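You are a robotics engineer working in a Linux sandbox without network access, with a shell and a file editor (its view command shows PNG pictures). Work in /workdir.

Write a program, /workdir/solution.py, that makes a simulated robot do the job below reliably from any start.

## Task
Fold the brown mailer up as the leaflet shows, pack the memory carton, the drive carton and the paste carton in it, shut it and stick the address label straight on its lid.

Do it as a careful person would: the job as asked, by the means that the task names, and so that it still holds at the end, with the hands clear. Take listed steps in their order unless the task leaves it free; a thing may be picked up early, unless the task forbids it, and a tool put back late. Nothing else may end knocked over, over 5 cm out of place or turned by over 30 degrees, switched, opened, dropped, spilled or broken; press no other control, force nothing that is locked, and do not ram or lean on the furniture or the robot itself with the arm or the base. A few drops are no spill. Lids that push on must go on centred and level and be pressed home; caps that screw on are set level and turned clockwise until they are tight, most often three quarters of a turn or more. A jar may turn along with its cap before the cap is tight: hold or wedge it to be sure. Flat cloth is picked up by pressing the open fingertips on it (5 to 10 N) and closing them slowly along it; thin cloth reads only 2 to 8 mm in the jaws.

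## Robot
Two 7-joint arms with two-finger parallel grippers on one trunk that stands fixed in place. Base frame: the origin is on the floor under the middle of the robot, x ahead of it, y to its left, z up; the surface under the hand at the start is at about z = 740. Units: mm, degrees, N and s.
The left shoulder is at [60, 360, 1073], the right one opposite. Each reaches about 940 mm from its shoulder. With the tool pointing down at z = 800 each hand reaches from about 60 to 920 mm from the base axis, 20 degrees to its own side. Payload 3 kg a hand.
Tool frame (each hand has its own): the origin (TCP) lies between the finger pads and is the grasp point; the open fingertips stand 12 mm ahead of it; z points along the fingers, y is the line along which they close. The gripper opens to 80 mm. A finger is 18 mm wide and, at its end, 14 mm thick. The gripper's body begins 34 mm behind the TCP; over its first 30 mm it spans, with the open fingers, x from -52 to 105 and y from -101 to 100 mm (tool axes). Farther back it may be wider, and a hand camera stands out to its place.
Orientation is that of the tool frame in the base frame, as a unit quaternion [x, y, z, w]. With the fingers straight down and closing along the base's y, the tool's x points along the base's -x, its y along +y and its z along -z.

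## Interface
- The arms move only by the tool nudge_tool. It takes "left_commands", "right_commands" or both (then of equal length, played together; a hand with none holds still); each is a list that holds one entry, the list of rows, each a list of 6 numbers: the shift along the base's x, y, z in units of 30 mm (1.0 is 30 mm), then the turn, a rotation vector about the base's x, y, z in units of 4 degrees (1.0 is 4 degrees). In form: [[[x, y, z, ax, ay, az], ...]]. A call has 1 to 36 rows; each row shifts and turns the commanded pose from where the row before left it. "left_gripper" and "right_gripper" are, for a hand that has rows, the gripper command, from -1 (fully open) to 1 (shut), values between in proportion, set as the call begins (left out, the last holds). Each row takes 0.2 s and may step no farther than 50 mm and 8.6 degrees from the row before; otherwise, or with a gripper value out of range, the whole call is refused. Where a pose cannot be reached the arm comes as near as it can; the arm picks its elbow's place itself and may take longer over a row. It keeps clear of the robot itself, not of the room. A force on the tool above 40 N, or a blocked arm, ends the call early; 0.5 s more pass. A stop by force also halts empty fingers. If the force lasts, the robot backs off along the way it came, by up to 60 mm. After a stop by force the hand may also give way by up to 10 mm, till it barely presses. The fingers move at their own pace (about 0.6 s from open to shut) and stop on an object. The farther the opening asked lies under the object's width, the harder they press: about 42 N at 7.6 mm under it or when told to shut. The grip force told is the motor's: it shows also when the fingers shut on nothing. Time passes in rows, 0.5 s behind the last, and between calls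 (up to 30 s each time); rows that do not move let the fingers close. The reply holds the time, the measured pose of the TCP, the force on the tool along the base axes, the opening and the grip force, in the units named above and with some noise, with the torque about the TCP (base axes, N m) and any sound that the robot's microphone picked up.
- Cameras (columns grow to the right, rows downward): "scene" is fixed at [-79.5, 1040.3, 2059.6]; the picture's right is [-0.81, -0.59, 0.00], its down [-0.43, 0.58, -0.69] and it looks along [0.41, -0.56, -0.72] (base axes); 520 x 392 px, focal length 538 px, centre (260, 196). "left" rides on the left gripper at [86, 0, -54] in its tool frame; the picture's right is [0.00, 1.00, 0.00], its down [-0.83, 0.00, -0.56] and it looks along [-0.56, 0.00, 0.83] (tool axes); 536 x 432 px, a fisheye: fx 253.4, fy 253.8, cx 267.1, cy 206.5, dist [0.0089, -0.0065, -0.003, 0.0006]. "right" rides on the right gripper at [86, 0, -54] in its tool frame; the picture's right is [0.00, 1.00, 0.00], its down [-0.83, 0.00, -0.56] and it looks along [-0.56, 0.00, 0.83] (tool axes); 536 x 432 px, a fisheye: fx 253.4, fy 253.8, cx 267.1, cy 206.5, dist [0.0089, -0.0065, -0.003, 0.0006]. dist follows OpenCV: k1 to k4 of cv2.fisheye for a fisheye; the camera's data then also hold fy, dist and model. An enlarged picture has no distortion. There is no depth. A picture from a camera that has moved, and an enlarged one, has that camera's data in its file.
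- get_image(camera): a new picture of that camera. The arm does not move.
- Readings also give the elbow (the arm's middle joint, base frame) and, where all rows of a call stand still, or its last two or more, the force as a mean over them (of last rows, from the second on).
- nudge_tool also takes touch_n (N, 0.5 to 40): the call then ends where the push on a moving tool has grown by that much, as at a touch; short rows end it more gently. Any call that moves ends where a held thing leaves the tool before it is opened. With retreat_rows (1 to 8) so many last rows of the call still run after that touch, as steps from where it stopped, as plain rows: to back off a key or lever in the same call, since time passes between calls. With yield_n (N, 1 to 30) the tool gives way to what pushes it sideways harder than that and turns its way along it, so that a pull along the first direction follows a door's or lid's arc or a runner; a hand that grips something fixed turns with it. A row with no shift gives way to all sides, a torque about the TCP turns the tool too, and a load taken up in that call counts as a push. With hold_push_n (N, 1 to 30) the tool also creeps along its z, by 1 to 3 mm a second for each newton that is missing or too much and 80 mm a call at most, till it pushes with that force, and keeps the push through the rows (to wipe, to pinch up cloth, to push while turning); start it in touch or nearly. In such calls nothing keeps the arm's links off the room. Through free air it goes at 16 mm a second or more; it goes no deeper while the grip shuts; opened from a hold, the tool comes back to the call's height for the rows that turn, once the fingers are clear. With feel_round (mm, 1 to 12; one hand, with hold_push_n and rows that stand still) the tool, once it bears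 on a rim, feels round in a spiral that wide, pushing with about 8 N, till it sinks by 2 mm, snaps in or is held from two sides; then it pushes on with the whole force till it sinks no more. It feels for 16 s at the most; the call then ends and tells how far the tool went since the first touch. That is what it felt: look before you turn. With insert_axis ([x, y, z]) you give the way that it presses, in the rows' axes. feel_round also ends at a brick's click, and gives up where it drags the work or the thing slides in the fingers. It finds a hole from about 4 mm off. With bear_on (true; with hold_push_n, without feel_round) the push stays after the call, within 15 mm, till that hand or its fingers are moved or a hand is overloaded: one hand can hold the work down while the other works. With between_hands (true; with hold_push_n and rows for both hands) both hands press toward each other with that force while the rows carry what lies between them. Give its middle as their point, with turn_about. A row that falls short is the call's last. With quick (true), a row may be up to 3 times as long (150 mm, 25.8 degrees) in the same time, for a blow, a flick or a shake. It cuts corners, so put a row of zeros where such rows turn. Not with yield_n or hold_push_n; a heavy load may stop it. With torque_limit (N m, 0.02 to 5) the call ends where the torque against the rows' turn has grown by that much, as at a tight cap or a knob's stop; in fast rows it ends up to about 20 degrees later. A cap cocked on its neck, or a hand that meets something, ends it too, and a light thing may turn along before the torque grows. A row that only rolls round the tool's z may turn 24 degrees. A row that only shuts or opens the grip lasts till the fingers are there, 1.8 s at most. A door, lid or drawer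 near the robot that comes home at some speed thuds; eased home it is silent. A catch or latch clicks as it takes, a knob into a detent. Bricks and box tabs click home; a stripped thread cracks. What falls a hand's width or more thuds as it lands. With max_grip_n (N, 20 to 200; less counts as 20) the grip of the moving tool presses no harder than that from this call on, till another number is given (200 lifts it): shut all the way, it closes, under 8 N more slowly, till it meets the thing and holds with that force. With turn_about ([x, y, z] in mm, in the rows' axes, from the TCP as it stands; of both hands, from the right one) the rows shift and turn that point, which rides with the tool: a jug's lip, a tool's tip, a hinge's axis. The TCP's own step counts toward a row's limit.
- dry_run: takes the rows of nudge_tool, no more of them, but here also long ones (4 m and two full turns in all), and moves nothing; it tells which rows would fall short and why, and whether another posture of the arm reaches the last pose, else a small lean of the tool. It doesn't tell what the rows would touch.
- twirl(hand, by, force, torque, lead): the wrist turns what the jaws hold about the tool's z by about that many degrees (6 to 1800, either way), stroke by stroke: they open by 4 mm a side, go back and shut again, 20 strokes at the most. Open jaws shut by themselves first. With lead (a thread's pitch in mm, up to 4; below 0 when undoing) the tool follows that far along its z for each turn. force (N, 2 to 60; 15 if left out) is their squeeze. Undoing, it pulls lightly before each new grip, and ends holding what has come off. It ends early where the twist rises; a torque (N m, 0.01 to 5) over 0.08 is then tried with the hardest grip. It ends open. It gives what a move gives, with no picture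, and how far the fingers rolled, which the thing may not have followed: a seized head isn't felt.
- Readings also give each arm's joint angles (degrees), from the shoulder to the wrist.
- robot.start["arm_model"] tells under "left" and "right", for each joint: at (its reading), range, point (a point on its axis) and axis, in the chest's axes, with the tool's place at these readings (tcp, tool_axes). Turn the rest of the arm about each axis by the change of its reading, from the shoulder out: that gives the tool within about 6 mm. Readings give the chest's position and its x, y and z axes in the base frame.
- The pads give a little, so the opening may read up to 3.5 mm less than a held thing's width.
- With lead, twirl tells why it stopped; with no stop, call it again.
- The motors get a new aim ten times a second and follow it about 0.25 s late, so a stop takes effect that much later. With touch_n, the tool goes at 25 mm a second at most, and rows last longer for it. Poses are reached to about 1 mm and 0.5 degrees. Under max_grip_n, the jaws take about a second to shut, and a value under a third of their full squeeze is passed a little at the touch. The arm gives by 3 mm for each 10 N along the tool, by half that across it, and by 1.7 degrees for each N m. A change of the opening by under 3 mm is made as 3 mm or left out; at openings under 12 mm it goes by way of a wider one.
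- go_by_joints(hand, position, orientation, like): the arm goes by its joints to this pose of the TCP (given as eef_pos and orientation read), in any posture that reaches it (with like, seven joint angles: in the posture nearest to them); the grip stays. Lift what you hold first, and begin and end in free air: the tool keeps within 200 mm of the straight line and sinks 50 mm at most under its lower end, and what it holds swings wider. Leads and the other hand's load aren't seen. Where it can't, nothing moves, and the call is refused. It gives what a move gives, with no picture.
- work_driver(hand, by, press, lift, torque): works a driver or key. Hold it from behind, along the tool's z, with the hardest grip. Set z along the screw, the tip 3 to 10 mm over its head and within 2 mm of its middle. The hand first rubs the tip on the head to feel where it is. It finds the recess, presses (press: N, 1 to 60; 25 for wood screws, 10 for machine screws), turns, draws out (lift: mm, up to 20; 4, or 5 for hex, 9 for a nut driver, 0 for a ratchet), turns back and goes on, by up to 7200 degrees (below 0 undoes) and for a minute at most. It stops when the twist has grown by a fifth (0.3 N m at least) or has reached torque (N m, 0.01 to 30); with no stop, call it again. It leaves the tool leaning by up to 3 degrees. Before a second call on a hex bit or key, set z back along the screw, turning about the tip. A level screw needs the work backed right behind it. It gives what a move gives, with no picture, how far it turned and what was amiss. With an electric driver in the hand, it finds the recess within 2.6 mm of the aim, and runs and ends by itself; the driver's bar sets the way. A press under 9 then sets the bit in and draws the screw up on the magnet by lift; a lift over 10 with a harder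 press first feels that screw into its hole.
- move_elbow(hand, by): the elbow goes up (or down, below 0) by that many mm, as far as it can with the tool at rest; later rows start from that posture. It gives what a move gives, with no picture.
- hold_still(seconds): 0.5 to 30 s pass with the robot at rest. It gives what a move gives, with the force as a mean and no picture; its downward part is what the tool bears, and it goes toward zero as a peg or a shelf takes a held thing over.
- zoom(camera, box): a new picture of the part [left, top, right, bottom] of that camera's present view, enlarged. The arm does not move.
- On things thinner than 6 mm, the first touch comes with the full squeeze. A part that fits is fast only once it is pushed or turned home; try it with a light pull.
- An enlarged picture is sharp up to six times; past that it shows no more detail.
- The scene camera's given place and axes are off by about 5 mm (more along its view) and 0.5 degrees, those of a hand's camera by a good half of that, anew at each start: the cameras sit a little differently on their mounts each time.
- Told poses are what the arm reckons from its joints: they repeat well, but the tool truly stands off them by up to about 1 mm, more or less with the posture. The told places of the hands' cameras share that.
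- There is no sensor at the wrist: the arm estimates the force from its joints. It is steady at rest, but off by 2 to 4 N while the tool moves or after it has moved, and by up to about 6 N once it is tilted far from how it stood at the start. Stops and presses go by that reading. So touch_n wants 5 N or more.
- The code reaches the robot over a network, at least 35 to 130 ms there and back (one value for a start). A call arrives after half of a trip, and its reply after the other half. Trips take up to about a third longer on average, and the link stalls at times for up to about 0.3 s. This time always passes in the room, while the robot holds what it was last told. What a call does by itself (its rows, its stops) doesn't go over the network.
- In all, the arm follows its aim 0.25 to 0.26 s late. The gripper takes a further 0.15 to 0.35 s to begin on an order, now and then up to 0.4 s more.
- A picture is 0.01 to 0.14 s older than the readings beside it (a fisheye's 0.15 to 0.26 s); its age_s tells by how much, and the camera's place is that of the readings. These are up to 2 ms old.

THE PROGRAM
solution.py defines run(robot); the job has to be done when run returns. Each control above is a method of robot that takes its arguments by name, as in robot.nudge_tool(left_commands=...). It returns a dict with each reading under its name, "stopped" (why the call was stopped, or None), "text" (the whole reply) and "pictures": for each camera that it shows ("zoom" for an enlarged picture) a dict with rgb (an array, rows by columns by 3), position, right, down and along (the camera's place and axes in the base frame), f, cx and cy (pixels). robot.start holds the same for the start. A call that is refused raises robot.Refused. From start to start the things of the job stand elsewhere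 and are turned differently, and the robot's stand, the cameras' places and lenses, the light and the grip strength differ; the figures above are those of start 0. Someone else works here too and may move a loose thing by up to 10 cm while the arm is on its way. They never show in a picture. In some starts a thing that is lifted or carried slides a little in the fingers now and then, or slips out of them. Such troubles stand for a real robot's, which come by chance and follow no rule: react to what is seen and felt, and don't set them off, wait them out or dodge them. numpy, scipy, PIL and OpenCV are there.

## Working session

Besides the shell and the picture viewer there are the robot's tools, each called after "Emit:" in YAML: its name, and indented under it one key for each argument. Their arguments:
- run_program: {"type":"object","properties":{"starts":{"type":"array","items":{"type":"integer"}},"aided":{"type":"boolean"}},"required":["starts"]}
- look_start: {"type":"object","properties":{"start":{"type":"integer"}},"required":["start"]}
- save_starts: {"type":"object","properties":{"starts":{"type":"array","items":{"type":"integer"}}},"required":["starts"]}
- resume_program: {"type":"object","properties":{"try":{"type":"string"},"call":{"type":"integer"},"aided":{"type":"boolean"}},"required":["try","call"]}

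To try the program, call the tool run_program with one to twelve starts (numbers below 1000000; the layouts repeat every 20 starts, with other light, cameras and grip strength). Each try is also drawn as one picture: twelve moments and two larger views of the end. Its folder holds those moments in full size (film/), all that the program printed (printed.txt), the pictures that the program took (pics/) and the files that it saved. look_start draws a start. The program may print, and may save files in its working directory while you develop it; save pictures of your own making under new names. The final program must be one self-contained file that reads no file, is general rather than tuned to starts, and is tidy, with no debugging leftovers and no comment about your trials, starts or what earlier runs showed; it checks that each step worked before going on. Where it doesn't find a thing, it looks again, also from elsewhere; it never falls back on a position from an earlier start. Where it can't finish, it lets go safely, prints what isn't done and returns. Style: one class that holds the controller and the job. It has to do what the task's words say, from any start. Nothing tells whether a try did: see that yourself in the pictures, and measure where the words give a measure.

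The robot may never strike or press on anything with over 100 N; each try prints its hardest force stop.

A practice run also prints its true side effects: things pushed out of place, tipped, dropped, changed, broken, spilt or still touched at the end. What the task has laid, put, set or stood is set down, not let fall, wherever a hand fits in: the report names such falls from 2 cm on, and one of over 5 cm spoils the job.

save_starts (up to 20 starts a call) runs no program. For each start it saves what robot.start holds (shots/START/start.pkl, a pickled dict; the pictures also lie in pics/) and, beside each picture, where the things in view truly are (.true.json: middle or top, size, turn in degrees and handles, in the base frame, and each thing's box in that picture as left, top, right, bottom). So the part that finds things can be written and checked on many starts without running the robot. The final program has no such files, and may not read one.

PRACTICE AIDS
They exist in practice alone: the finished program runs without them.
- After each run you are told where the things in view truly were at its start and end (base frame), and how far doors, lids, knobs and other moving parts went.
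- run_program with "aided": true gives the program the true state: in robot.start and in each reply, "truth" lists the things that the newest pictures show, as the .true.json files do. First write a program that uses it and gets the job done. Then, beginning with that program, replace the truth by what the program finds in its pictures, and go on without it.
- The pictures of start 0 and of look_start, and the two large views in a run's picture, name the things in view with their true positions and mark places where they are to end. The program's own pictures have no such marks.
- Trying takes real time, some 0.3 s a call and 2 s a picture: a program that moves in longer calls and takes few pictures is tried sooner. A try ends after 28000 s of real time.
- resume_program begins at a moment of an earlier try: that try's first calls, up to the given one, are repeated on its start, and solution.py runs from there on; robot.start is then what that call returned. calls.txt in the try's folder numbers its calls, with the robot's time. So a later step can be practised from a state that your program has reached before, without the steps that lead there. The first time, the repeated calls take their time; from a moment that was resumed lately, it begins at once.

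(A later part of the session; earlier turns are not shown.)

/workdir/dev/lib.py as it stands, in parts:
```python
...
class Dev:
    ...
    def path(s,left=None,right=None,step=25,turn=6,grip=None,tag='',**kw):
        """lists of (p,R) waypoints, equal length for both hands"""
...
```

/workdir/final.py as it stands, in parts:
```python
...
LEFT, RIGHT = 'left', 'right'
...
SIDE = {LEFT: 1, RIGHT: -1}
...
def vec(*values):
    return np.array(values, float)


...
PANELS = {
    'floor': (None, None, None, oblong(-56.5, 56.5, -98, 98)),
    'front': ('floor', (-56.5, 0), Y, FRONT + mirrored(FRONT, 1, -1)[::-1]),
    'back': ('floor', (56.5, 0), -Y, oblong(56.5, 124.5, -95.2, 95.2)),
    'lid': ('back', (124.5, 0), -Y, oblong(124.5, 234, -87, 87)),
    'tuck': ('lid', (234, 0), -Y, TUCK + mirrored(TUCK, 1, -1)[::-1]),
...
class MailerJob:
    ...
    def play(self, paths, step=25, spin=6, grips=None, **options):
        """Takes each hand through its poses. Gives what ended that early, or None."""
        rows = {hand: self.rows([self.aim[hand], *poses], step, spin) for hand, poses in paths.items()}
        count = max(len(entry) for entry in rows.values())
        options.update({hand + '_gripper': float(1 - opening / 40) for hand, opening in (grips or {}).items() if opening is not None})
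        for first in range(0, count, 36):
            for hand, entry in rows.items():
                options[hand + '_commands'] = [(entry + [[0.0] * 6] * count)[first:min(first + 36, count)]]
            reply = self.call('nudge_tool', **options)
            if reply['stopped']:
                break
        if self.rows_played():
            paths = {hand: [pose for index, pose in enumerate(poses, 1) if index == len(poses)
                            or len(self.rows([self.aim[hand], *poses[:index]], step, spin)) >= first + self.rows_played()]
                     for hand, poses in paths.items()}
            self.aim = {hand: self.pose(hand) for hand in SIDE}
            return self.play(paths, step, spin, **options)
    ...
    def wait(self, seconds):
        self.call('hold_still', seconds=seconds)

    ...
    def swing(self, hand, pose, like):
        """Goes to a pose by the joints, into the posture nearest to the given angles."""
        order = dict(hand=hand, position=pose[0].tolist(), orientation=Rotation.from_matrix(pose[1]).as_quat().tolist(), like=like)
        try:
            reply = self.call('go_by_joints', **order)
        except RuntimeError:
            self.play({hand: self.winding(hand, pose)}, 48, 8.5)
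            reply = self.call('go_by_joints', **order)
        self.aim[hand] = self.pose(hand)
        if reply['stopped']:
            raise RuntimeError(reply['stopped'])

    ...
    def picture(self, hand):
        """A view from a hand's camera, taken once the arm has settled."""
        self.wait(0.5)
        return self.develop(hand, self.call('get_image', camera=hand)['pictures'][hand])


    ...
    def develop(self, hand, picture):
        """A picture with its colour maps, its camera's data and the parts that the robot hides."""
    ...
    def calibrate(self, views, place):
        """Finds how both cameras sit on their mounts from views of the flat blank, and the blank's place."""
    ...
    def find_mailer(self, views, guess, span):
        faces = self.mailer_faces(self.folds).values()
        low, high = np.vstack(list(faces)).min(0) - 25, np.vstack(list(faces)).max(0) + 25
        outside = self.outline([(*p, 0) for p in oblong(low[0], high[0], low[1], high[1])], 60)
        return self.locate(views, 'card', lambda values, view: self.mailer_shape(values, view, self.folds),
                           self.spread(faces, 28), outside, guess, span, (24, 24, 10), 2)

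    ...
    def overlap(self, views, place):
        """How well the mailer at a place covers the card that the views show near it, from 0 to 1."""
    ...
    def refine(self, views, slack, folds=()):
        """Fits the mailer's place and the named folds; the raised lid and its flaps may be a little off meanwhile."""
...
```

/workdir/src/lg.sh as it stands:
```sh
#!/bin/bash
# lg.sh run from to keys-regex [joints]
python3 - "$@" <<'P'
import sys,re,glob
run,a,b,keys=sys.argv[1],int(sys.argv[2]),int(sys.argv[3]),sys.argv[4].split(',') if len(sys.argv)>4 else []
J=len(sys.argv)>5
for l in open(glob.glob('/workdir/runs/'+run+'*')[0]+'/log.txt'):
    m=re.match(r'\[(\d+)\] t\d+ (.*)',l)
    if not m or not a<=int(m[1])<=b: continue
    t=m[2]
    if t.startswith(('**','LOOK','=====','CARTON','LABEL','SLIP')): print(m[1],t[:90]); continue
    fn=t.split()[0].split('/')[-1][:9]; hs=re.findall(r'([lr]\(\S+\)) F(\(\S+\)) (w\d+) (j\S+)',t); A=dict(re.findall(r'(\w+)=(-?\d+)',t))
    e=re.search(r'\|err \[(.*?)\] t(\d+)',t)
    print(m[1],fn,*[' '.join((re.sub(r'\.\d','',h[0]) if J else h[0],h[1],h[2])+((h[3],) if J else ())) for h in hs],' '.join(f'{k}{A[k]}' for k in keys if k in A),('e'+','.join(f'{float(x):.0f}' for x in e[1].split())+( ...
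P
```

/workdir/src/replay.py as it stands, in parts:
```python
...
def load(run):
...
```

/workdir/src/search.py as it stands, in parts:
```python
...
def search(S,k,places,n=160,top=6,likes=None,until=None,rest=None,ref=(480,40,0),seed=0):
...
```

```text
Trying again to shut the lid: stopped in row 11 (right hand): the force on the tool passed its limit at 40 N (the readings are from after the stop); the commanded pose is now the measured one
Trying again to shut the lid: stopped in row 4 (right hand): the force on the tool passed its limit at 46 N (the readings are from after the stop); the commanded pose is now the measured one
Gave up: shut the lid: stopped in row 4 (right hand): the force on the tool passed its limit at 44 N (the readings are from after the stop); the commanded pose is now the measured one. Not done: shut the lid; stick the label on; check the label.

start 413: the program ran to its end; ended at 907 s after 579 calls; force stops 0; side effects: none; picture: runs/099_start413/film.png
truly, at the start (base frame, mm): brown mailer middle [568.0, -68.0, 741.0], turned 40.0 degrees; memory carton middle [489.0, -288.0, 748.0], turned 101.0 degrees; brown mailer inside top [565.0, -65.0, 743.0], turned 40.0 degrees; drive carton middle [744.0, -249.0, 748.0], turned 70.0 degrees; paste carton middle [612.0, -288.0, 748.0], turned 154.0 degrees; address label middle [672.0, 257.0, 815.0], turned -122.0 degrees; label feeder middle [707.0, 236.0, 777.0], turned -122.0 degrees; brown mailer right back ear middle [603.0, 77.0, 741.0], turned to 0.0 degrees (shut 90.0, open 0.0); brown mailer right lid wing middle [539.0, 141.0, 741.0], turned to 0.0 degrees (shut 90.0, open 0.0); brown mailer left front ear middle [533.0, -214.0, 741.0], turned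 to -0.0 degrees (shut 90.0, open 0.0); brown mailer right wall top middle [698.0, 41.0, 741.0], turned to 0.0 degrees (shut 90.0, open 0.0); brown mailer right inner wall middle [726.0, 65.0, 741.0], turned to 0.0 degrees (shut 90.0, open 0.0); brown mailer right outer wall middle [670.0, 17.0, 741.0], turned to -0.0 degrees (shut 90.0, open 0.0); brown mailer left inner wall middle [410.0, -201.0, 741.0], turned to 0.0 degrees (shut 90.0, open 0.0); brown mailer back wall middle [510.0, 1.0, 741.0], turned to -0.0 degrees (shut 90.0, open 0.0); brown mailer lid middle [453.0, 69.0, 741.0], turned to -0.0 degrees (shut 90.0, open 0.0)
truly, at the end (base frame, mm): address label middle [502.0, -9.0, 809.0], turned -83.0 degrees; brown mailer left wall top middle [485.0, 104.0, 809.0], turned to 93.7 degrees (shut 90.0, open 0.0); brown mailer right wall top middle [512.0, -85.0, 810.0], turned to 85.6 degrees (shut 90.0, open 0.0); brown mailer left outer wall middle [485.0, 107.0, 776.0], turned to 89.6 degrees (shut 90.0, open 0.0); brown mailer left lid wing middle [488.0, 96.0, 782.0], turned to 89.2 degrees (shut 90.0, open 0.0); brown mailer right outer wall middle [513.0, -88.0, 776.0], turned to 89.6 degrees (shut 90.0, open 0.0); brown mailer left inner wall middle [486.0, 100.0, 776.0], turned to 85.7 degrees (shut 90.0, open 0.0); brown mailer right inner wall middle [512.0, -81.0, 777.0], turned to 93.8 degrees (shut 90.0, open 0.0); brown mailer lid middle [499.0, 10.0, 807.0], turned to 91.5 degrees (shut 90.0, open 0.0); brown mailer front wall middle [442.0, 2.0, 775.0], turned to 89.4 degrees (shut 90.0, open 0.0); label feeder middle [706.0, 236.0, 777.0], turned -122.0 degrees; blue memory module middle [622.0, 455.0, 753.0], turned -90.0 degrees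; red wireless card middle [679.0, 462.0, 753.0], turned -90.0 degrees; blue memory module middle [622.0, 549.0, 753.0], turned -90.0 degrees; purple usb board middle [736.0, 444.0, 755.0], turned -90.0 degrees; card rest middle [682.0, 502.0, 745.0], turned -90.0 degrees
truly, parts that move: brown mailer right back ear turns from 90 (shut) to 0 (open) degrees: 0 at the start, -0.1 to 149.3 on the way, 89.5 at the end; brown mailer right lid wing turns from 90 (shut) to 0 (open) degrees: 0 at the start, -32 to 161.7 on the way, 90.2 at the end; brown mailer left front ear turns from 90 (shut) to 0 (open) degrees: -0 at the start, -42.3 to 153.3 on the way, 89.5 at the end; brown mailer right wall top turns from 90 (shut) to 0 (open) degrees: 0 at the start, 0 to 88.7 on the way, 85.6 at the end; brown mailer right inner wall turns from 90 (shut) to 0 (open) degrees: 0 at the start, 0 to 139.4 on the way, 93.8 at the end; brown mailer right outer wall turns from 90 (shut) to 0 (open) degrees: -0 at the start, -0 to 90.5 on the way, 89.6 at the end; brown mailer left inner wall turns from 90 (shut) to 0 (open) degrees: 0 at the start, -0.4 to 109.8 on the way, 85.7 at the end; brown mailer back wall turns from 90 (shut) to 0 (open) degrees: -0 at the start, -0 to 91.1 on the way, 90.9 at the end
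The mailer is folded, packed, shut and labelled.

start 414: the program ran to its end; ended at 921 s after 582 calls; force stops 1, the hardest at 40 N; side effects: none; picture: runs/099_start414/film.png
truly, at the start (base frame, mm): brown mailer middle [451.0, 35.0, 741.0], turned -82.0 degrees; memory carton middle [798.0, -246.0, 748.0], turned 85.0 degrees; brown mailer inside top [455.0, 36.0, 743.0], turned -82.0 degrees; drive carton middle [484.0, -247.0, 748.0], turned 158.0 degrees; paste carton middle [646.0, -228.0, 748.0], turned -40.0 degrees; address label middle [600.0, 312.0, 815.0], turned -72.0 degrees; brown mailer left back ear middle [522.0, 167.0, 741.0], turned to 0.0 degrees (shut 90.0, open 0.0); brown mailer right inner wall middle [481.0, -169.0, 741.0], turned to 0.0 degrees (shut 90.0, open 0.0); brown mailer left lid wing middle [613.0, 172.0, 741.0], turned to 0.0 degrees (shut 90.0, open 0.0); brown mailer back wall middle [541.0, 48.0, 741.0], turned to -0.0 degrees (shut 90.0, open 0.0); brown mailer lid middle [629.0, 61.0, 741.0], turned to -0.0 degrees (shut 90.0, open 0.0); brown mailer left outer wall middle [432.0, 166.0, 741.0], turned to -0.0 degrees (shut 90.0, open 0.0); brown mailer right wall top middle [475.0, -133.0, 741.0], turned to 0.0 degrees (shut 90.0, open 0.0); brown mailer left wall top middle [427.0, 203.0, 741.0], turned to 0.0 degrees (shut 90.0, open 0.0); brown mailer left inner wall middle [422.0, 240.0, 741.0], turned to 0.0 degrees (shut 90.0, open 0.0); label feeder middle [639.0, 325.0, 777.0], turned -72.0 degrees
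truly, at the end (base frame, mm): address label middle [496.0, -44.0, 809.0], turned -82.0 degrees; brown mailer left wall top middle [480.0, 70.0, 810.0], turned to 88.1 degrees (shut 90.0, open 0.0); brown mailer right wall top middle [506.0, -119.0, 810.0], turned to 87.0 degrees (shut 90.0, open 0.0); brown mailer left outer wall middle [479.0, 73.0, 776.0], turned to 89.6 degrees (shut 90.0, open 0.0); brown mailer right outer wall middle [506.0, -122.0, 776.0], turned to 89.6 degrees (shut 90.0, open 0.0); brown mailer left inner wall middle [480.0, 66.0, 776.0], turned to 91.3 degrees (shut 90.0, open 0.0); brown mailer right inner wall middle [505.0, -115.0, 776.0], turned to 92.4 degrees (shut 90.0, open 0.0); label feeder middle [639.0, 325.0, 777.0], turned -72.0 degrees; brown mailer lid middle [493.0, -25.0, 807.0], turned to 91.5 degrees (shut 90.0, open 0.0); brown mailer front wall middle [436.0, -32.0, 775.0], turned to 89.4 degrees (shut 90.0, open 0.0)
truly, parts that move: brown mailer left back ear turns from 90 (shut) to 0 (open) degrees: 0 at the start, -0.1 to 148.9 on the way, 89.5 at the end; brown mailer right inner wall turns from 90 (shut) to 0 (open) degrees: 0 at the start, -0.1 to 138.2 on the way, 92.4 at the end; brown mailer left lid wing turns from 90 (shut) to 0 (open) degrees: 0 at the start, -0.6 to 163.1 on the way, 91 at the end; brown mailer back wall turns from 90 (shut) to 0 (open) degrees: -0 at the start, -0 to 91.1 on the way, 90.9 at the end; brown mailer lid turns from 90 (shut) to 0 (open) degrees: -0 at the start, -3.4 to 91.5 on the way, 91.5 at the end; brown mailer left outer wall turns from 90 (shut) to 0 (open) degrees: -0 at the start, -2.3 to 90.5 on the way, 89.6 at the end; brown mailer right wall top turns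 from 90 (shut) to 0 (open) degrees: 0 at the start, -0.1 to 89.9 on the way, 87 at the end; brown mailer left wall top turns from 90 (shut) to 0 (open) degrees: 0 at the start, -0.3 to 90.9 on the way, 88.1 at the end
The mailer is folded, packed, shut and labelled.

start 416: the program ran to its end; ended at 994 s after 620 calls; force stops 1, the hardest at 40 N; side effects: none; picture: runs/099_start416/film.png
truly, at the start (base frame, mm): brown mailer middle [463.0, 51.0, 741.0], turned -79.0 degrees; memory carton middle [415.0, -177.0, 748.0], turned 100.0 degrees; brown mailer inside top [467.0, 52.0, 743.0], turned -79.0 degrees; drive carton middle [813.0, -157.0, 748.0], turned -129.0 degrees; paste carton middle [641.0, -157.0, 748.0], turned -15.0 degrees; address label middle [669.0, 344.0, 815.0], turned -53.0 degrees; label feeder middle [701.0, 369.0, 777.0], turned -53.0 degrees; brown mailer left lid wing middle [618.0, 195.0, 741.0], turned to 0.0 degrees (shut 90.0, open 0.0); brown mailer right inner wall middle [503.0, -152.0, 741.0], turned to 0.0 degrees (shut 90.0, open 0.0); brown mailer right wall top middle [496.0, -116.0, 741.0], turned to 0.0 degrees (shut 90.0, open 0.0); brown mailer left back ear middle [528.0, 186.0, 741.0], turned to 0.0 degrees (shut 90.0, open 0.0); brown mailer right outer wall middle [489.0, -79.0, 741.0], turned to -0.0 degrees (shut 90.0, open 0.0); brown mailer right back ear middle [574.0, -50.0, 741.0], turned to 0.0 degrees (shut 90.0, open 0.0); brown mailer left inner wall middle [424.0, 254.0, 741.0], turned to 0.0 degrees (shut 90.0, open 0.0); brown mailer right front ear middle [399.0, -84.0, 741.0], turned to -0.0 degrees (shut 90.0, open 0.0); brown mailer left wall top middle [431.0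, 218.0, 741.0], turned to 0.0 degrees (shut 90.0, open 0.0)
truly, at the end (base frame, mm): address label middle [496.0, -6.0, 809.0], turned -82.0 degrees; brown mailer left wall top middle [484.0, 108.0, 809.0], turned to 93.5 degrees (shut 90.0, open 0.0); brown mailer right wall top middle [506.0, -81.0, 810.0], turned to 87.6 degrees (shut 90.0, open 0.0); brown mailer left outer wall middle [484.0, 111.0, 776.0], turned to 89.6 degrees (shut 90.0, open 0.0); brown mailer left lid wing middle [487.0, 101.0, 782.0], turned to 89.1 degrees (shut 90.0, open 0.0); brown mailer left inner wall middle [485.0, 104.0, 776.0], turned to 85.9 degrees (shut 90.0, open 0.0); brown mailer right outer wall middle [507.0, -84.0, 776.0], turned to 89.6 degrees (shut 90.0, open 0.0); brown mailer right inner wall middle [506.0, -77.0, 776.0], turned to 91.7 degrees (shut 90.0, open 0.0); brown mailer lid middle [496.0, 14.0, 807.0], turned to 91.5 degrees (shut 90.0, open 0.0); brown mailer front wall middle [439.0, 7.0, 775.0], turned to 89.3 degrees (shut 90.0, open 0.0); label feeder middle [701.0, 369.0, 777.0], turned -53.0 degrees
truly, parts that move: brown mailer left lid wing turns from 90 (shut) to 0 (open) degrees: 0 at the start, -0.4 to 159 on the way, 89.1 at the end; brown mailer right inner wall turns from 90 (shut) to 0 (open) degrees: 0 at the start, -0.1 to 110.1 on the way, 91.7 at the end; brown mailer right wall top turns from 90 (shut) to 0 (open) degrees: 0 at the start, -0.1 to 99.7 on the way, 87.6 at the end; brown mailer left back ear turns from 90 (shut) to 0 (open) degrees: 0 at the start, 0 to 149.7 on the way, 89.5 at the end; brown mailer right outer wall turns from 90 (shut) to 0 (open) degrees: -0 at the start, -0 to 90.4 on the way, 89.6 at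 the end; brown mailer right back ear turns from 90 (shut) to 0 (open) degrees: 0 at the start, -0.1 to 147.6 on the way, 89.5 at the end; brown mailer left inner wall turns from 90 (shut) to 0 (open) degrees: 0 at the start, 0 to 137.4 on the way, 85.9 at the end; brown mailer right front ear turns from 90 (shut) to 0 (open) degrees: -0 at the start, -47.1 to 153.5 on the way, 89.5 at the end
Trying again to fold the right wall: the right wall has not latched
The mailer is folded, packed, shut and labelled.

start 417: the program ran to its end; ended at 1148 s after 748 calls; force stops 0; side effects: none; picture: runs/099_start417/film.png
truly, at the start (base frame, mm): brown mailer middle [495.0, -38.0, 741.0], turned -78.0 degrees; memory carton middle [369.0, -293.0, 748.0], turned -94.0 degrees; brown mailer inside top [499.0, -38.0, 743.0], turned -78.0 degrees; drive carton middle [476.0, -337.0, 748.0], turned -151.0 degrees; paste carton middle [663.0, -260.0, 748.0], turned 66.0 degrees; address label middle [676.0, 228.0, 815.0], turned -126.0 degrees; brown mailer left front ear middle [383.0, 61.0, 741.0], turned to -0.0 degrees (shut 90.0, open 0.0); brown mailer left outer wall middle [467.0, 91.0, 741.0], turned to -0.0 degrees (shut 90.0, open 0.0); brown mailer left wall top middle [460.0, 128.0, 741.0], turned to 0.0 degrees (shut 90.0, open 0.0); brown mailer front wall middle [407.0, -57.0, 741.0], turned to 0.0 degrees (shut 90.0, open 0.0); brown mailer left inner wall middle [452.0, 164.0, 741.0], turned to 0.0 degrees (shut 90.0, open 0.0); brown mailer right inner wall middle [538.0, -241.0, 741.0], turned to 0.0 degrees (shut 90.0, open 0.0); brown mailer left back ear middle [557.0, 98.0, 741.0], turned to 0.0 degrees (shut 90.0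, open 0.0); brown mailer right wall top middle [530.0, -205.0, 741.0], turned to 0.0 degrees (shut 90.0, open 0.0); brown mailer back wall middle [584.0, -20.0, 741.0], turned to -0.0 degrees (shut 90.0, open 0.0); brown mailer right outer wall middle [522.0, -168.0, 741.0], turned to -0.0 degrees (shut 90.0, open 0.0)
truly, at the end (base frame, mm): address label middle [496.0, -31.0, 809.0], turned -85.0 degrees; blue memory module middle [622.0, 405.0, 753.0], turned -90.0 degrees; red wireless card middle [679.0, 412.0, 753.0], turned -90.0 degrees; blue memory module middle [622.0, 499.0, 753.0], turned -90.0 degrees; card rest middle [682.0, 452.0, 745.0], turned -90.0 degrees; brown mailer right wall top middle [505.0, -106.0, 810.0], turned to 87.7 degrees (shut 90.0, open 0.0); purple usb board middle [736.0, 394.0, 755.0], turned -90.0 degrees; label feeder middle [709.0, 204.0, 777.0], turned -126.0 degrees; brown mailer left wall top middle [489.0, 84.0, 810.0], turned to 87.6 degrees (shut 90.0, open 0.0); brown mailer right outer wall middle [505.0, -109.0, 776.0], turned to 89.6 degrees (shut 90.0, open 0.0); brown mailer right inner wall middle [505.0, -102.0, 776.0], turned to 91.7 degrees (shut 90.0, open 0.0); brown mailer left outer wall middle [489.0, 88.0, 776.0], turned to 89.6 degrees (shut 90.0, open 0.0); brown mailer left inner wall middle [489.0, 80.0, 776.0], turned to 91.8 degrees (shut 90.0, open 0.0); brown mailer lid middle [498.0, -11.0, 807.0], turned to 91.5 degrees (shut 90.0, open 0.0); grey netbook speaker middle [858.0, 415.0, 745.0], turned -85.0 degrees
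truly, parts that move: brown mailer left front ear turns from 90 (shut) to 0 (open) degrees: -0 at the start, -15.5 to 153.3 on the way, 89.5 at the end; brown mailer left outer wall turns from 90 (shut) to 0 (open) degrees: -0 at the start, -1.2 to 90.4 on the way, 89.6 at the end; brown mailer left wall top turns from 90 (shut) to 0 (open) degrees: 0 at the start, -0.5 to 97 on the way, 87.6 at the end; brown mailer front wall turns from 90 (shut) to 0 (open) degrees: 0 at the start, 0 to 151.8 on the way, 89.4 at the end; brown mailer left inner wall turns from 90 (shut) to 0 (open) degrees: 0 at the start, 0 to 110.3 on the way, 91.8 at the end; brown mailer right inner wall turns from 90 (shut) to 0 (open) degrees: 0 at the start, 0 to 110 on the way, 91.7 at the end; brown mailer left back ear turns from 90 (shut) to 0 (open) degrees: 0 at the start, 0 to 148.8 on the way, 89.5 at the end; brown mailer right wall top turns from 90 (shut) to 0 (open) degrees: 0 at the start, 0 to 99.6 on the way, 87.7 at the end
Trying again to fold the right wall: the right wall has not latched
Trying again to check the label: the label is not seen straight on the lid
Trying again to check the label: the label is not seen straight on the lid
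Trying again to check the label: the label is not seen straight on the lid
Trying again to check the label: the label is not seen straight on the lid
Gave up: check the label: the label is not seen straight on the lid. Not done: check the label.

start 420: the program ran to its end; ended at 930 s after 583 calls; force stops 0; side effects: none; picture: runs/099_start420/film.png
truly, at the start (base frame, mm): brown mailer middle [460.0, 103.0, 741.0], turned -86.0 degrees; memory carton middle [522.0, -199.0, 748.0], turned -25.0 degrees; brown mailer inside top [464.0, 103.0, 743.0], turned -86.0 degrees; drive carton middle [653.0, -192.0, 748.0], turned -8.0 degrees; paste carton middle [651.0, -65.0, 748.0], turned -176.0 degrees; address label middle [608.0, 363.0, 815.0], turned -102.0 degrees; brown mailer left back ear middle [540.0, 228.0, 741.0], turned to 0.0 degrees (shut 90.0, open 0.0); brown mailer left outer wall middle [451.0, 235.0, 741.0], turned to -0.0 degrees (shut 90.0, open 0.0); brown mailer left wall top middle [448.0, 272.0, 741.0], turned to 0.0 degrees (shut 90.0, open 0.0); brown mailer left inner wall middle [446.0, 309.0, 741.0], turned to 0.0 degrees (shut 90.0, open 0.0); brown mailer back wall middle [550.0, 109.0, 741.0], turned to -0.0 degrees (shut 90.0, open 0.0); brown mailer left lid wing middle [631.0, 227.0, 741.0], turned to 0.0 degrees (shut 90.0, open 0.0); brown mailer right inner wall middle [473.0, -104.0, 741.0], turned to 0.0 degrees (shut 90.0, open 0.0); label feeder middle [647.0, 354.0, 777.0], turned -102.0 degrees; brown mailer left front ear middle [363.0, 216.0, 741.0], turned to -0.0 degrees (shut 90.0, open 0.0); brown mailer right wall top middle [471.0, -67.0, 741.0], turned to 0.0 degrees (shut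 90.0, open 0.0)
truly, at the end (base frame, mm): address label middle [497.0, -11.0, 809.0], turned -84.0 degrees; brown mailer left wall top middle [487.0, 104.0, 809.0], turned to 93.2 degrees (shut 90.0, open 0.0); brown mailer right wall top middle [507.0, -86.0, 810.0], turned to 85.3 degrees (shut 90.0, open 0.0); brown mailer left outer wall middle [486.0, 107.0, 776.0], turned to 89.6 degrees (shut 90.0, open 0.0); brown mailer right outer wall middle [507.0, -89.0, 776.0], turned to 89.6 degrees (shut 90.0, open 0.0); brown mailer left inner wall middle [487.0, 100.0, 776.0], turned to 86.2 degrees (shut 90.0, open 0.0); brown mailer right inner wall middle [507.0, -82.0, 777.0], turned to 94.1 degrees (shut 90.0, open 0.0); label feeder middle [647.0, 354.0, 777.0], turned -102.0 degrees; brown mailer lid middle [497.0, 9.0, 807.0], turned to 91.5 degrees (shut 90.0, open 0.0); brown mailer front wall middle [440.0, 3.0, 775.0], turned to 89.4 degrees (shut 90.0, open 0.0); blue memory module middle [622.0, 555.0, 753.0], turned -90.0 degrees; red wireless card middle [679.0, 562.0, 753.0], turned -90.0 degrees
truly, parts that move: brown mailer left back ear turns from 90 (shut) to 0 (open) degrees: 0 at the start, 0 to 149.3 on the way, 89.5 at the end; brown mailer left outer wall turns from 90 (shut) to 0 (open) degrees: -0 at the start, -1.8 to 90.5 on the way, 89.6 at the end; brown mailer left wall top turns from 90 (shut) to 0 (open) degrees: 0 at the start, -0.5 to 94.6 on the way, 93.2 at the end; brown mailer left inner wall turns from 90 (shut) to 0 (open) degrees: 0 at the start, 0 to 137.7 on the way, 86.2 at the end; brown mailer back wall turns from 90 (shut) to 0 (open) degrees: -0 at the start, -0 to 91.1 on the way, 90.9 at the end; brown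 mailer left lid wing turns from 90 (shut) to 0 (open) degrees: 0 at the start, -1.7 to 160.2 on the way, 89.5 at the end; brown mailer right inner wall turns from 90 (shut) to 0 (open) degrees: 0 at the start, -0.1 to 138.2 on the way, 94.1 at the end; brown mailer left front ear turns from 90 (shut) to 0 (open) degrees: -0 at the start, -18.1 to 153.1 on the way, 89.5 at the end
The mailer is folded, packed, shut and labelled.

start 425: the program ran to its end; ended at 68 s after 42 calls; force stops 0; side effects: order memory is still touched; picture: runs/099_start425/film.png
truly, at the start (base frame, mm): brown mailer middle [457.0, 1.0, 741.0], turned -67.0 degrees; memory carton middle [296.0, -202.0, 748.0], turned -76.0 degrees; brown mailer inside top [461.0, 2.0, 743.0], turned -67.0 degrees; drive carton middle [434.0, -275.0, 748.0], turned 169.0 degrees; paste carton middle [679.0, -125.0, 748.0], turned -44.0 degrees; address label middle [501.0, 359.0, 815.0], turned -75.0 degrees; brown mailer right inner wall middle [538.0, -189.0, 741.0], turned to 0.0 degrees (shut 90.0, open 0.0); brown mailer right wall top middle [524.0, -156.0, 741.0], turned to 0.0 degrees (shut 90.0, open 0.0); brown mailer left lid wing middle [578.0, 174.0, 741.0], turned to 0.0 degrees (shut 90.0, open 0.0); brown mailer tuck flap middle [701.0, 104.0, 741.0], turned to -0.0 degrees (shut 90.0, open 0.0); leaflet middle [859.0, 74.0, 873.0], turned -96.0 degrees; brown mailer lid middle [622.0, 71.0, 741.0], turned to -0.0 degrees (shut 90.0, open 0.0); brown mailer right outer wall middle [509.0, -121.0, 741.0], turned to -0.0 degrees (shut 90.0, open 0.0); brown mailer right back ear middle [586.0, -75.0, 741.0], turned to 0.0 degrees (shut 90.0, open 0.0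); brown mailer left back ear middle [492.0, 146.0, 741.0], turned to 0.0 degrees (shut 90.0, open 0.0); label feeder middle [541.0, 369.0, 777.0], turned -75.0 degrees
truly, at the end (base frame, mm): brown mailer middle [457.0, 1.0, 741.0], turned -67.0 degrees; memory carton middle [296.0, -206.0, 776.0], turned -74.0 degrees; brown mailer inside top [461.0, 2.0, 743.0], turned -67.0 degrees; drive carton middle [434.0, -275.0, 748.0], turned 169.0 degrees; paste carton middle [679.0, -125.0, 748.0], turned -44.0 degrees; address label middle [501.0, 359.0, 815.0], turned -75.0 degrees; brown mailer right front ear middle [422.0, -145.0, 741.0], turned to -0.0 degrees (shut 90.0, open 0.0); brown mailer front wall middle [374.0, -35.0, 741.0], turned to 0.0 degrees (shut 90.0, open 0.0); brown mailer right outer wall middle [509.0, -121.0, 741.0], turned to -0.0 degrees (shut 90.0, open 0.0); brown mailer right wall top middle [524.0, -156.0, 741.0], turned to 0.0 degrees (shut 90.0, open 0.0); brown mailer right inner wall middle [538.0, -189.0, 741.0], turned to 0.0 degrees (shut 90.0, open 0.0); label feeder middle [541.0, 369.0, 777.0], turned -75.0 degrees; brown mailer left front ear middle [328.0, 76.0, 741.0], turned to -0.0 degrees (shut 90.0, open 0.0); brown mailer right back ear middle [586.0, -75.0, 741.0], turned to 0.0 degrees (shut 90.0, open 0.0); blue memory module middle [572.0, 505.0, 753.0], turned -90.0 degrees; red wireless card middle [629.0, 512.0, 753.0], turned -90.0 degrees
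truly, parts that move: brown mailer right inner wall turns from 90 (shut) to 0 (open) degrees: 0 at the start, 0 to 0 on the way, 0 at the end; brown mailer right wall top turns from 90 (shut) to 0 (open) degrees: 0 at the start, 0 to 0 on the way, 0 at the end; brown mailer left lid wing turns from 90 (shut) to 0 (open) degrees: 0 at the start, 0 to 0 on the way, 0 at the end; brown mailer tuck flap turns from 90 (shut) to 0 (open) degrees: -0 at the start, -0 to -0 on the way, -0 at the end; brown mailer lid turns from 90 (shut) to 0 (open) degrees: -0 at the start, -0 to -0 on the way, -0 at the end; brown mailer right outer wall turns from 90 (shut) to 0 (open) degrees: -0 at the start, -0 to -0 on the way, -0 at the end; brown mailer right back ear turns from 90 (shut) to 0 (open) degrees: 0 at the start, 0 to 0 on the way, 0 at the end; brown mailer left back ear turns from 90 (shut) to 0 (open) degrees: 0 at the start, 0 to 0 on the way, 0 at the end
Trying again to move the memory carton aside: the right arm falls short
Trying again to move the memory carton aside: the right arm falls short
Trying again to move the memory carton aside: the right arm falls short
Trying again to move the memory carton aside: the right arm falls short
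Trying again to make room: move the memory carton aside: the right arm falls short
Trying again to make room: the right arm falls short
Trying again to make room: the right arm falls short
Trying again to make room: the right arm falls short
Gave up: make room: the right arm falls short. Not done: make room; raise the front wall; slide the blank to where there is room; fold the left front ear; fold the right front ear; fold the left back ear; fold the right back ear; raise the back wall; fold the left wall; fold the right wall; pack the memory carton; pack the drive carton; pack the paste carton; slide the box within reach of both arms; fold the left wing; fold the right wing; shut the lid; stick the label on; check the label.
The hands could not be cleared: the right arm falls short
```

```bash
cd /workdir; cat runs/099_start425/calls.txt | sed -n 17,42p | tr '\n' ';'; echo; ls runs/099_start425/pics | tr '\n' ' '; echo; src/lg.sh 098_start225 17 45 e J; grep -o "PLAN.*" runs/098_start225/log.txt; sed -n 520,600p runs/099_start409/calls.txt | awk '{print $1,$2,$4}' | sed 's/nudge_tool/n/;s/hold_still/h/;s/get_image/I/;s/go_by_joints/J/' | tr '\n' ';'; ls runs/099_start409/pics | grep png | tail -32 | tr '\n' ' '
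```

```text
17 18.3 s get_image;18 19.5 s nudge_tool;19 23.3 s nudge_tool;20 24.3 s hold_still;21 24.4 s get_image;22 27.1 s nudge_tool;23 31.7 s go_by_joints;24 43.9 s nudge_tool;25 48.3 s go_by_joints;26 50.6 s nudge_tool;27 51.7 s hold_still;28 51.7 s get_image;29 55.3 s nudge_tool;30 56.8 s nudge_tool;31 59.0 s nudge_tool;32 60.1 s nudge_tool;33 60.9 s nudge_tool;34 61.7 s nudge_tool;35 62.4 s nudge_tool;36 63.2 s nudge_tool;37 64.0 s nudge_tool;38 64.8 s nudge_tool;39 65.5 s nudge_tool;40 66.3 s nudge_tool;41 67.1 s nudge_tool;42 67.9 s nudge_tool;
000_left.json 000_left.png 000_right.json 000_right.png 000_scene.json 000_scene.png 003_left.json 003_left.png 005_right.json 005_right.png 009_left.json 009_left.png 011_right.json 011_right.png 015_left.json 015_left.png 017_right.json 017_right.png 019_left.json 019_left.png 024_left.json 024_left.png 034_right.json 034_right.png 
17 swing l(216,299,310) (-1,-1,-1) w80 j-85,73,110,127,-64,95,-44  e1,-1,-0 
17 CARTON memory [ 294.7 -202.8  -75.2] 0.54 (array([-1.3, -0.8,  0.8]), 0)
17 CARTON drive [ 433.3 -277.  -190.9] 0.73 (array([  -0.7,   -3. , -359.9]), 0)
17 CARTON paste [ 681.9 -124.9  -44.2] 0.67 (array([ 2.9,  0.1, -0.2]), 0)
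17 ===== make room
17 PLAN   
18 rest r(-23,-305,300) (-1,1,-1) w80 j6,-6,2,131,0,55,-127  e1,-1,-0 
19 swing r(-65,-363,310) (1,1,-0) w80 j-85,73,110,128,-64,94,-44  e1,-1,-0 
19 ===== move the memory carton aside
20 hop r(-149,-114,89) (-0,-1,-1) w68 j-71,78,82,156,-91,72,-22  e1,-1,-0 
22 CARTON memory [ 295.4 -202.9  -74.9] 0.62 (array([-0.6, -0.9,  1.1]), 0)
23 pick r(-228,-124,43) (0,1,0) w68 j-8,12,21,169,-60,-1,-32  e1,-1,-0 
24 pick r(-228,-125,20) (1,-0,-1) w68 j15,19,-3,162,-86,-6,-7  e1,-1,-0 
25 grip r(-229,-124,20) (1,0,-1) w45 j15,19,-3,162,-86,-6,-7  e1,-1,-0 
26 hop r(-228,-125,48) (0,1,-1) w45 j-15,10,29,171,-54,0,-38  e1,-1,-0 
27 hop r(-25,-294,51) (1,0,-2) w45 j-3,23,10,139,-18,14,23  e1,-1,-0 
28 set_down r(-26,-294,33) (1,0,-0) w45 j-2,26,8,139,-19,11,24  e1,-1,-0 
29 set_down r(-25,-294,21) (-0,0,-1) w45 j-1,28,7,138,-20,10,24  e1,-1,-0 
30 grip r(-25,-294,20) (-1,0,-0) w51 j-1,28,7,138,-20,10,24  e1,-1,-0 
31 set_down r(-25,-294,90) (-1,1,-2) w51 j-6,17,14,141,-14,18,19  e1,-1,-0 
33 CARTON memory [ 551.8 -281.7 -180.2] 0.66 (array([  -0.2,   -0.7, -360.2]), 0)
34 rest r(-52,-341,301) (-0,2,-0) w51 j-11,-11,14,137,4,49,-0  e1,-1,-0 
35 swing r(-65,-364,310) (0,1,-1) w51 j-85,73,110,127,-64,94,-44  e1,-1,-0 
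35 ===== move the drive carton aside
36 hop r(-132,-245,88) (-0,1,0) w62 j-85,66,82,154,-92,64,80  e1,-1,-0 
38 CARTON drive [ 433.3 -275.1  168.1] 0.65 (array([-0.7, -1.1, -0.9]), 0)
39 pick r(-131,-243,41) (0,1,-1) w62 j-80,68,73,151,-99,62,84  e1,-1,-0 
40 pick r(-131,-243,19) (-1,-1,-1) w62 j-77,69,69,150,-103,61,85  e1,-1,-0 
41 grip r(-131,-243,19) (-1,-1,-1) w39 j-77,69,69,150,-103,61,85  e1,-1,-0 
42 hop r(-131,-243,47) (1,1,-0) w39 j-80,67,74,152,-98,62,84  e1,-1,-0 
43 hop r(75,-336,48) (-1,1,-1) w39 j-57,77,72,111,-88,66,53  e1,-1,-0 
44 set_down r(75,-336,31) (-0,1,-0) w39 j-56,78,70,111,-89,64,53  e1,-1,-0 
45 set_down r(75,-337,19) (-1,0,-1) w39 j-55,78,69,110,-90,63,54  e1,-1,-0 
PLAN [457.9   0.4  23. ] -> [410. -10.   0.] {'memory': array([ 550., -280.,    0.]), 'drive': array([ 660., -280.,    0.]), 'paste': array([ 330., -270.,  150.])} 259.05457787290385 -310.93794196280294
520 802.8 n;521 803.9 n;522 807.5 n;523 808.2 n;524 809.6 n;525 810.7 h;526 810.7 I;527 812.2 n;528 815.3 n;529 816.4 n;530 817.8 n;531 819.8 n;532 821.1 n;533 822.5 n;534 827.5 J;535 829.6 n;536 833.5 J;537 834.6 n;538 836.8 n;539 837.8 h;540 837.9 I;541 839.0 h;542 839.0 I;543 842.3 n;544 847.6 J;545 849.0 n;546 854.2 J;547 855.6 n;548 856.6 h;549 856.7 I;550 858.8 n;551 859.7 n;552 861.1 n;553 862.0 n;554 866.1 n;555 867.5 n;556 869.0 n;557 870.2 n;558 874.6 n;559 875.5 n;560 877.7 n;561 879.0 n;562 880.4 n;563 882.7 n;564 886.1 J;565 888.2 n;566 889.4 n;567 892.9 n;568 893.9 n;569 895.2 n;570 896.3 h;571 896.3 I;572 897.7 n;573 900.5 n;574 901.4 n;575 902.5 n;576 903.9 n;577 906.3 n;578 907.6 n;579 908.9 n;580 914.7 J;581 916.9 n;582 920.9 J;583 922.0 n;584 923.4 n;585 924.5 h;586 924.5 I;587 925.6 h;588 925.7 I;589 928.3 n;590 934.3 J;591 935.6 n;592 941.5 J;593 942.9 n;594 944.0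 h;595 944.0 I;596 946.0 n;597 947.0 n;598 948.3 n;599 949.3 n;600 952.6 n;456_right.png 464_right.png 472_right.png 483_left.png 485_right.png 488_right.png 496_right.png 500_right.png 513_right.png 524_left.png 526_right.png 534_left.png 545_left.png 547_right.png 555_left.png 578_left.png 592_left.png 594_right.png 602_left.png 624_left.png 640_left.png 642_right.png 649_left.png 672_left.png 687_left.png 689_right.png 696_left.png 719_left.png 735_left.png 737_right.png 745_left.png 767_left.png 
```

View /workdir/runs/099_start409/film.png

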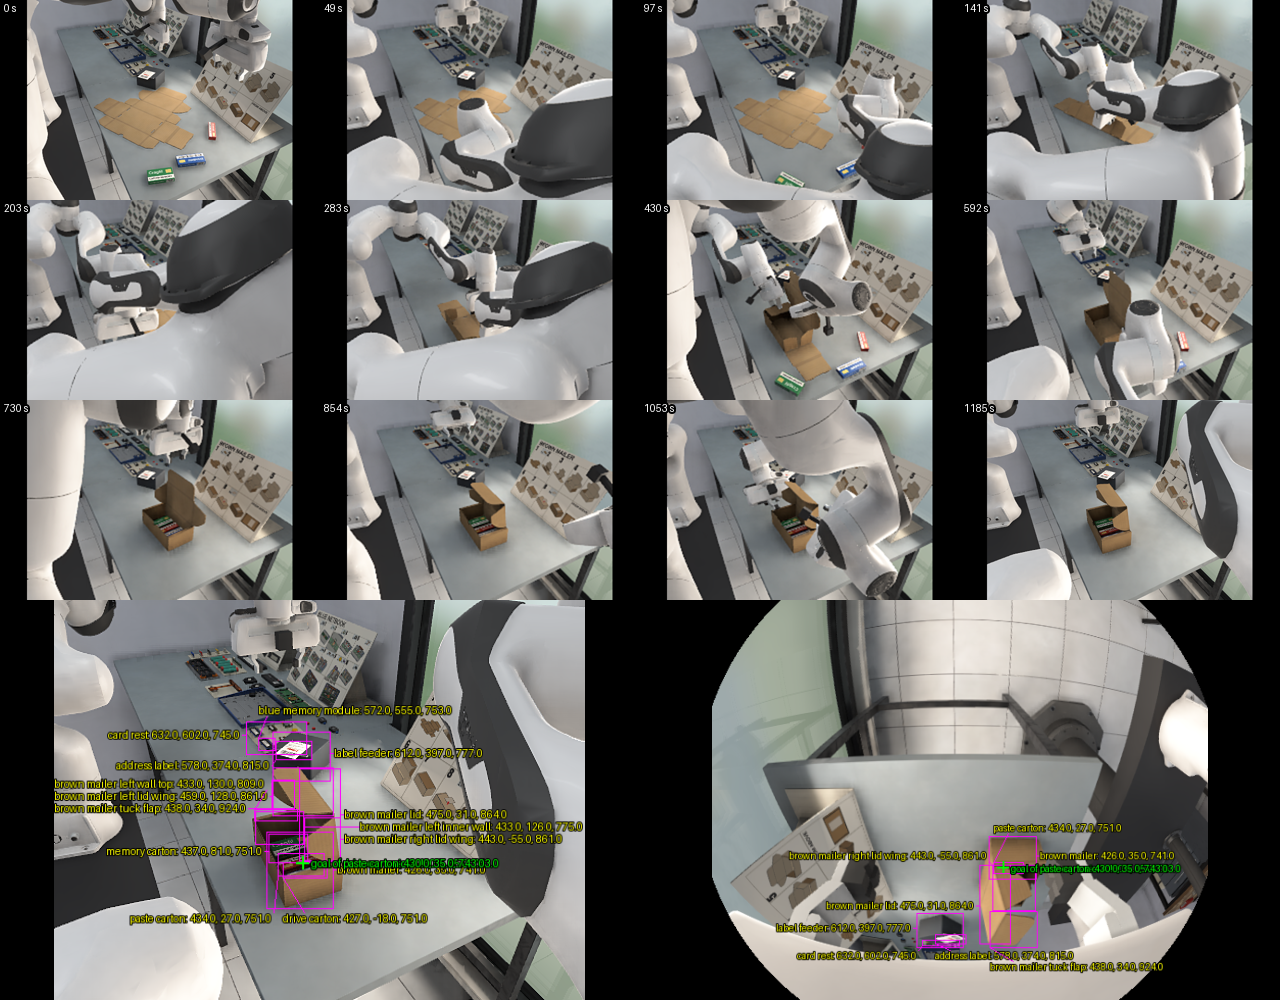

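```bash
cd /workdir/runs/099_start409; grep get_image calls.txt | awk '{print $1}' > /tmp/c; ls pics | grep png | grep -v '^000' > /tmp/p; paste /tmp/c /tmp/p | awk '$1>425 && $1<575' | tr '\n\t' '; '; echo; sed -n 440,528p calls.txt | awk '{print $1,$2,$4}' | sed 's/nudge_tool/n/;s/hold_still/h/;s/get_image/I/;s/go_by_joints/J/' | tr '\n' ';'; cd /workdir; echo; for d in runs/095_* runs/098_*; do python3 - $d <<'P'
import sys,re
L=open(sys.argv[1]+'/log.txt').read().split('\n')
print(sys.argv[1][-3:], [re.search(r'(left|right) wing \d+/-?\d+',l)[0][-6:] for l in L if 'LOOK' in l and re.search(r'(left|right) wing \d+/',l)][-2:], end='; ')
P
done
```

```text
435 483_left.png;437 485_right.png;440 488_right.png;448 496_right.png;452 500_right.png;464 513_right.png;475 524_left.png;477 526_right.png;484 534_left.png;495 545_left.png;497 547_right.png;504 555_left.png;526 578_left.png;540 592_left.png;542 594_right.png;549 602_left.png;571 624_left.png;
440 673.8 I;441 675.2 n;442 676.0 n;443 677.2 n;444 678.5 n;445 679.7 n;446 680.6 n;447 681.7 h;448 681.7 I;449 683.5 n;450 685.0 n;451 686.0 h;452 686.0 I;453 687.6 n;454 688.9 n;455 691.9 n;456 693.5 n;457 694.4 n;458 696.6 n;459 700.8 J;460 702.1 n;461 703.5 J;462 706.0 n;463 707.1 h;464 707.1 I;465 709.0 n;466 710.4 n;467 712.2 n;468 714.7 n;469 716.3 n;470 718.8 h;471 721.2 n;472 722.6 n;473 723.5 n;474 724.6 h;475 724.6 I;476 725.8 h;477 725.8 I;478 728.1 n;479 730.5 J;480 732.5 n;481 734.8 J;482 737.2 n;483 738.2 h;484 738.3 I;485 740.2 n;486 742.2 n;487 744.1 n;488 746.7 n;489 748.2 n;490 750.8 h;491 753.1 n;492 754.7 n;493 755.7 n;494 756.7 h;495 756.8 I;496 757.9 h;497 757.9 I;498 760.1 n;499 765.3 J;500 767.3 n;501 769.6 J;502 770.9 n;503 772.0 h;504 772.0 I;505 773.5 n;506 774.5 n;507 775.9 n;508 776.8 n;509 779.0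 n;510 780.3 n;511 781.7 n;512 782.5 n;513 789.6 n;514 790.6 n;515 792.8 n;516 794.1 n;517 795.5 n;518 797.8 n;519 800.5 J;520 802.8 n;521 803.9 n;522 807.5 n;523 808.2 n;524 809.6 n;525 810.7 h;526 810.7 I;527 812.2 n;528 815.3 n;
200 [' 87/89', ' 87/89']; 201 [' 86/89', ' 88/89']; 202 [' 86/88', ' 87/87']; 203 [' 86/89', ' 86/88']; 205 [' 86/88', ' 84/87']; 206 [' 86/89', ' 86/88']; 208 [' 85/89', ' 87/88']; 209 [' 86/89', ' 88/88']; 213 [' 85/87', ' 83/87']; 214 [' 86/89', ' 88/88']; 216 [' 87/90', ' 87/88']; 217 [' 86/89', ' 86/88']; 220 [' 88/89', ' 88/88']; 225 [' 86/89', ' 88/89']; 226 [' 85/88', ' 88/89']; 227 [' 87/90', ' 88/87']; 229 [' 86/89', ' 88/89']; 231 [' 87/91', ' 89/90']; 234 [' 82/88', ' 89/89']; 237 [' 85/88', ' 87/88']; 
```

```bash
cd /workdir/runs/099_start409/pics; python3 - <<'P'
from PIL import Image, ImageDraw
import numpy as np
fs=['524_left','534_left','545_left','555_left','578_left','592_left']
T=[]
for f in fs:
    im=Image.open(f+'.png').convert('RGB').crop((100,10,436,310)); ImageDraw.Draw(im).text((3,3),f,fill=(255,255,0)); T.append(np.array(im))
Image.fromarray(np.vstack([np.hstack(T[:3]),np.hstack(T[3:])])).save('/tmp/o.png')
P
```

```text
(no output)
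```

View /tmp/o.png

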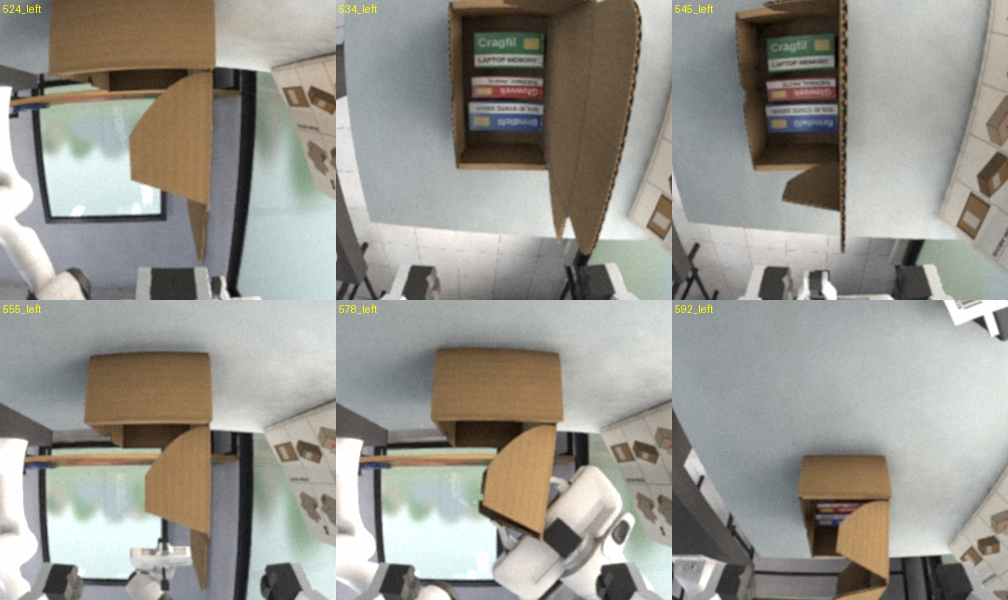

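```bash
cd /workdir; cat runs/099_start409/pics/555_left.json | tr -d ' \n' | cut -c1-400; echo; cat > /tmp/off.py <<'P'
import sys,json,glob,pickle; sys.path.insert(0,'/workdir')
import numpy as np, importlib
from PIL import Image
import final as F
from final import *
class R:
    start={**{h+'_eef_pos':[0,0,3000] for h in SIDE},**{h+'_orientation':[0,1,0,0] for h in SIDE},**{h+'_grip_width':80 for h in SIDE},**{h+'_elbow':[0,0,3000] for h in SIDE}}
def job(run):
    j=MailerJob(R); j.dir=glob.glob('/workdir/runs/'+run+'*')[0]; j.last={}; return j
def view(j,name,opening=80):
    f=j.dir+'/pics/'+name; c=json.load(open(f+'.json')); c=c.get('camera',c); hand=name.split('_')[1]
    A=np.column_stack([c['right'],c['down'],c['along']]); M=np.array([[0,1,0],[-0.83,0,-0.56],[-0.56,0,0.83]]).T; M/=np.linalg.norm(M,axis=0)
    Rr=A@M.T; p=np.array(c['position'])-Rr@vec(86,0,-54)
    j.reading.update({hand+'_eef_pos':p,hand+'_orientation':Rotation.from_matrix(Rr).as_quat(),hand+'_grip_width':opening})
    o=LEFT if hand==RIGHT else RIGHT; j.reading.update({o+'_eef_pos':[0,3000,3000],o+'_elbow':[0,3000,3100]})
    c['rgb']=np.array(Image.open(f+'.png').convert('RGB')); v=j.develop(hand,c); v['rgb']=c['rgb']; return v
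def calib(j,place):
    N=sorted(f.split('/')[-1][:-4] for f in glob.glob(j.dir+'/pics/*.png') if '/000' not in f)[:6]
    return j.calibrate([view(j,n) for n in N],vec(*place))
def boxed(j):
    j.folds.update({k:90. for k in PANELS}); j.folds.update({'floor':0,'lid':2,'tuck':0,'left wing':88,'right wing':88,'back':89})
P
python3 - <<'P'
exec(open('/tmp/off.py').read())
j=job('099_start409'); print(calib(j,(430,127,28)))
for names,extra in ((['524_left','526_right'],{'right wing':-6}),(['545_left','547_right'],{}),(['555_left'],{}),(['578_left'],{'lid':6,'tuck':100}),(['592_left','594_right'],{'lid':6,'tuck':70})):
  for w in (88,72):
    boxed(j); j.folds.update(extra); j.folds['left wing']=w; j.place=vec(481,11,0)
    V=[view(j,n) for n in names]
    j.refine(V,6)
    if j.overlap(V,j.place)<0.8: j.place=j.find_mailer(V,j.place,(125,125,40))[0]
    for _ in range(2): j.refine(V,4,['left wing','right wing','lid','tuck'])
    print(names,w,j.place.round(1),{k:round(j.folds[k]) for k in ('left wing','right wing','lid','tuck')},round(j.overlap(V,j.place),2))
P
```

```text
{"position":[492.7,329.7,863.0],"right":[0.9968,0.0797,-0.003],"down":[-0.0025,0.069,0.9977],"along":[0.0796,-0.9945,0.069],"f":253.4,"cx":267.1,"cy":206.5,"fy":253.8,"dist":[0.0089,-0.0065,-0.003,0.0006],"model":"fisheye","age_s":0.228}

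(array([429.68351404, 126.80289753,  28.42271337]), np.float64(0.9055299539170507))
['524_left', '526_right'] 88 [500.8   7.9   5.2] {'left wing': 86, 'right wing': -6, 'lid': 2, 'tuck': 0} 0.86
['524_left', '526_right'] 72 [500.9   7.9   5.2] {'left wing': 86, 'right wing': -6, 'lid': 2, 'tuck': 0} 0.87
['545_left', '547_right'] 88 [499.2   9.7   4.6] {'left wing': 84, 'right wing': 87, 'lid': 4, 'tuck': -2} 0.86
['545_left', '547_right'] 72 [499.2   9.7   4.6] {'left wing': 72, 'right wing': 87, 'lid': 4, 'tuck': -2} 0.85
['555_left'] 88 [498.8   7.8   4.8] {'left wing': 88, 'right wing': 88, 'lid': 2, 'tuck': 0} 0.92
['555_left'] 72 [499.    7.9   4.9] {'left wing': 74, 'right wing': 88, 'lid': 2, 'tuck': -1} 0.91
['578_left'] 88 [499.3  13.5  -2.2] {'left wing': 89, 'right wing': 88, 'lid': 8, 'tuck': 104} 0.93
['578_left'] 72 [499.4  13.3  -2.1] {'left wing': 73, 'right wing': 88, 'lid': 7, 'tuck': 104} 0.92
['592_left', '594_right'] 88 [482.   18.5  -0.6] {'left wing': 76, 'right wing': 92, 'lid': 9, 'tuck': 70} 0.91
['592_left', '594_right'] 72 [482.   18.5  -0.5] {'left wing': 71, 'right wing': 93, 'lid': 9, 'tuck': 70} 0.91
```

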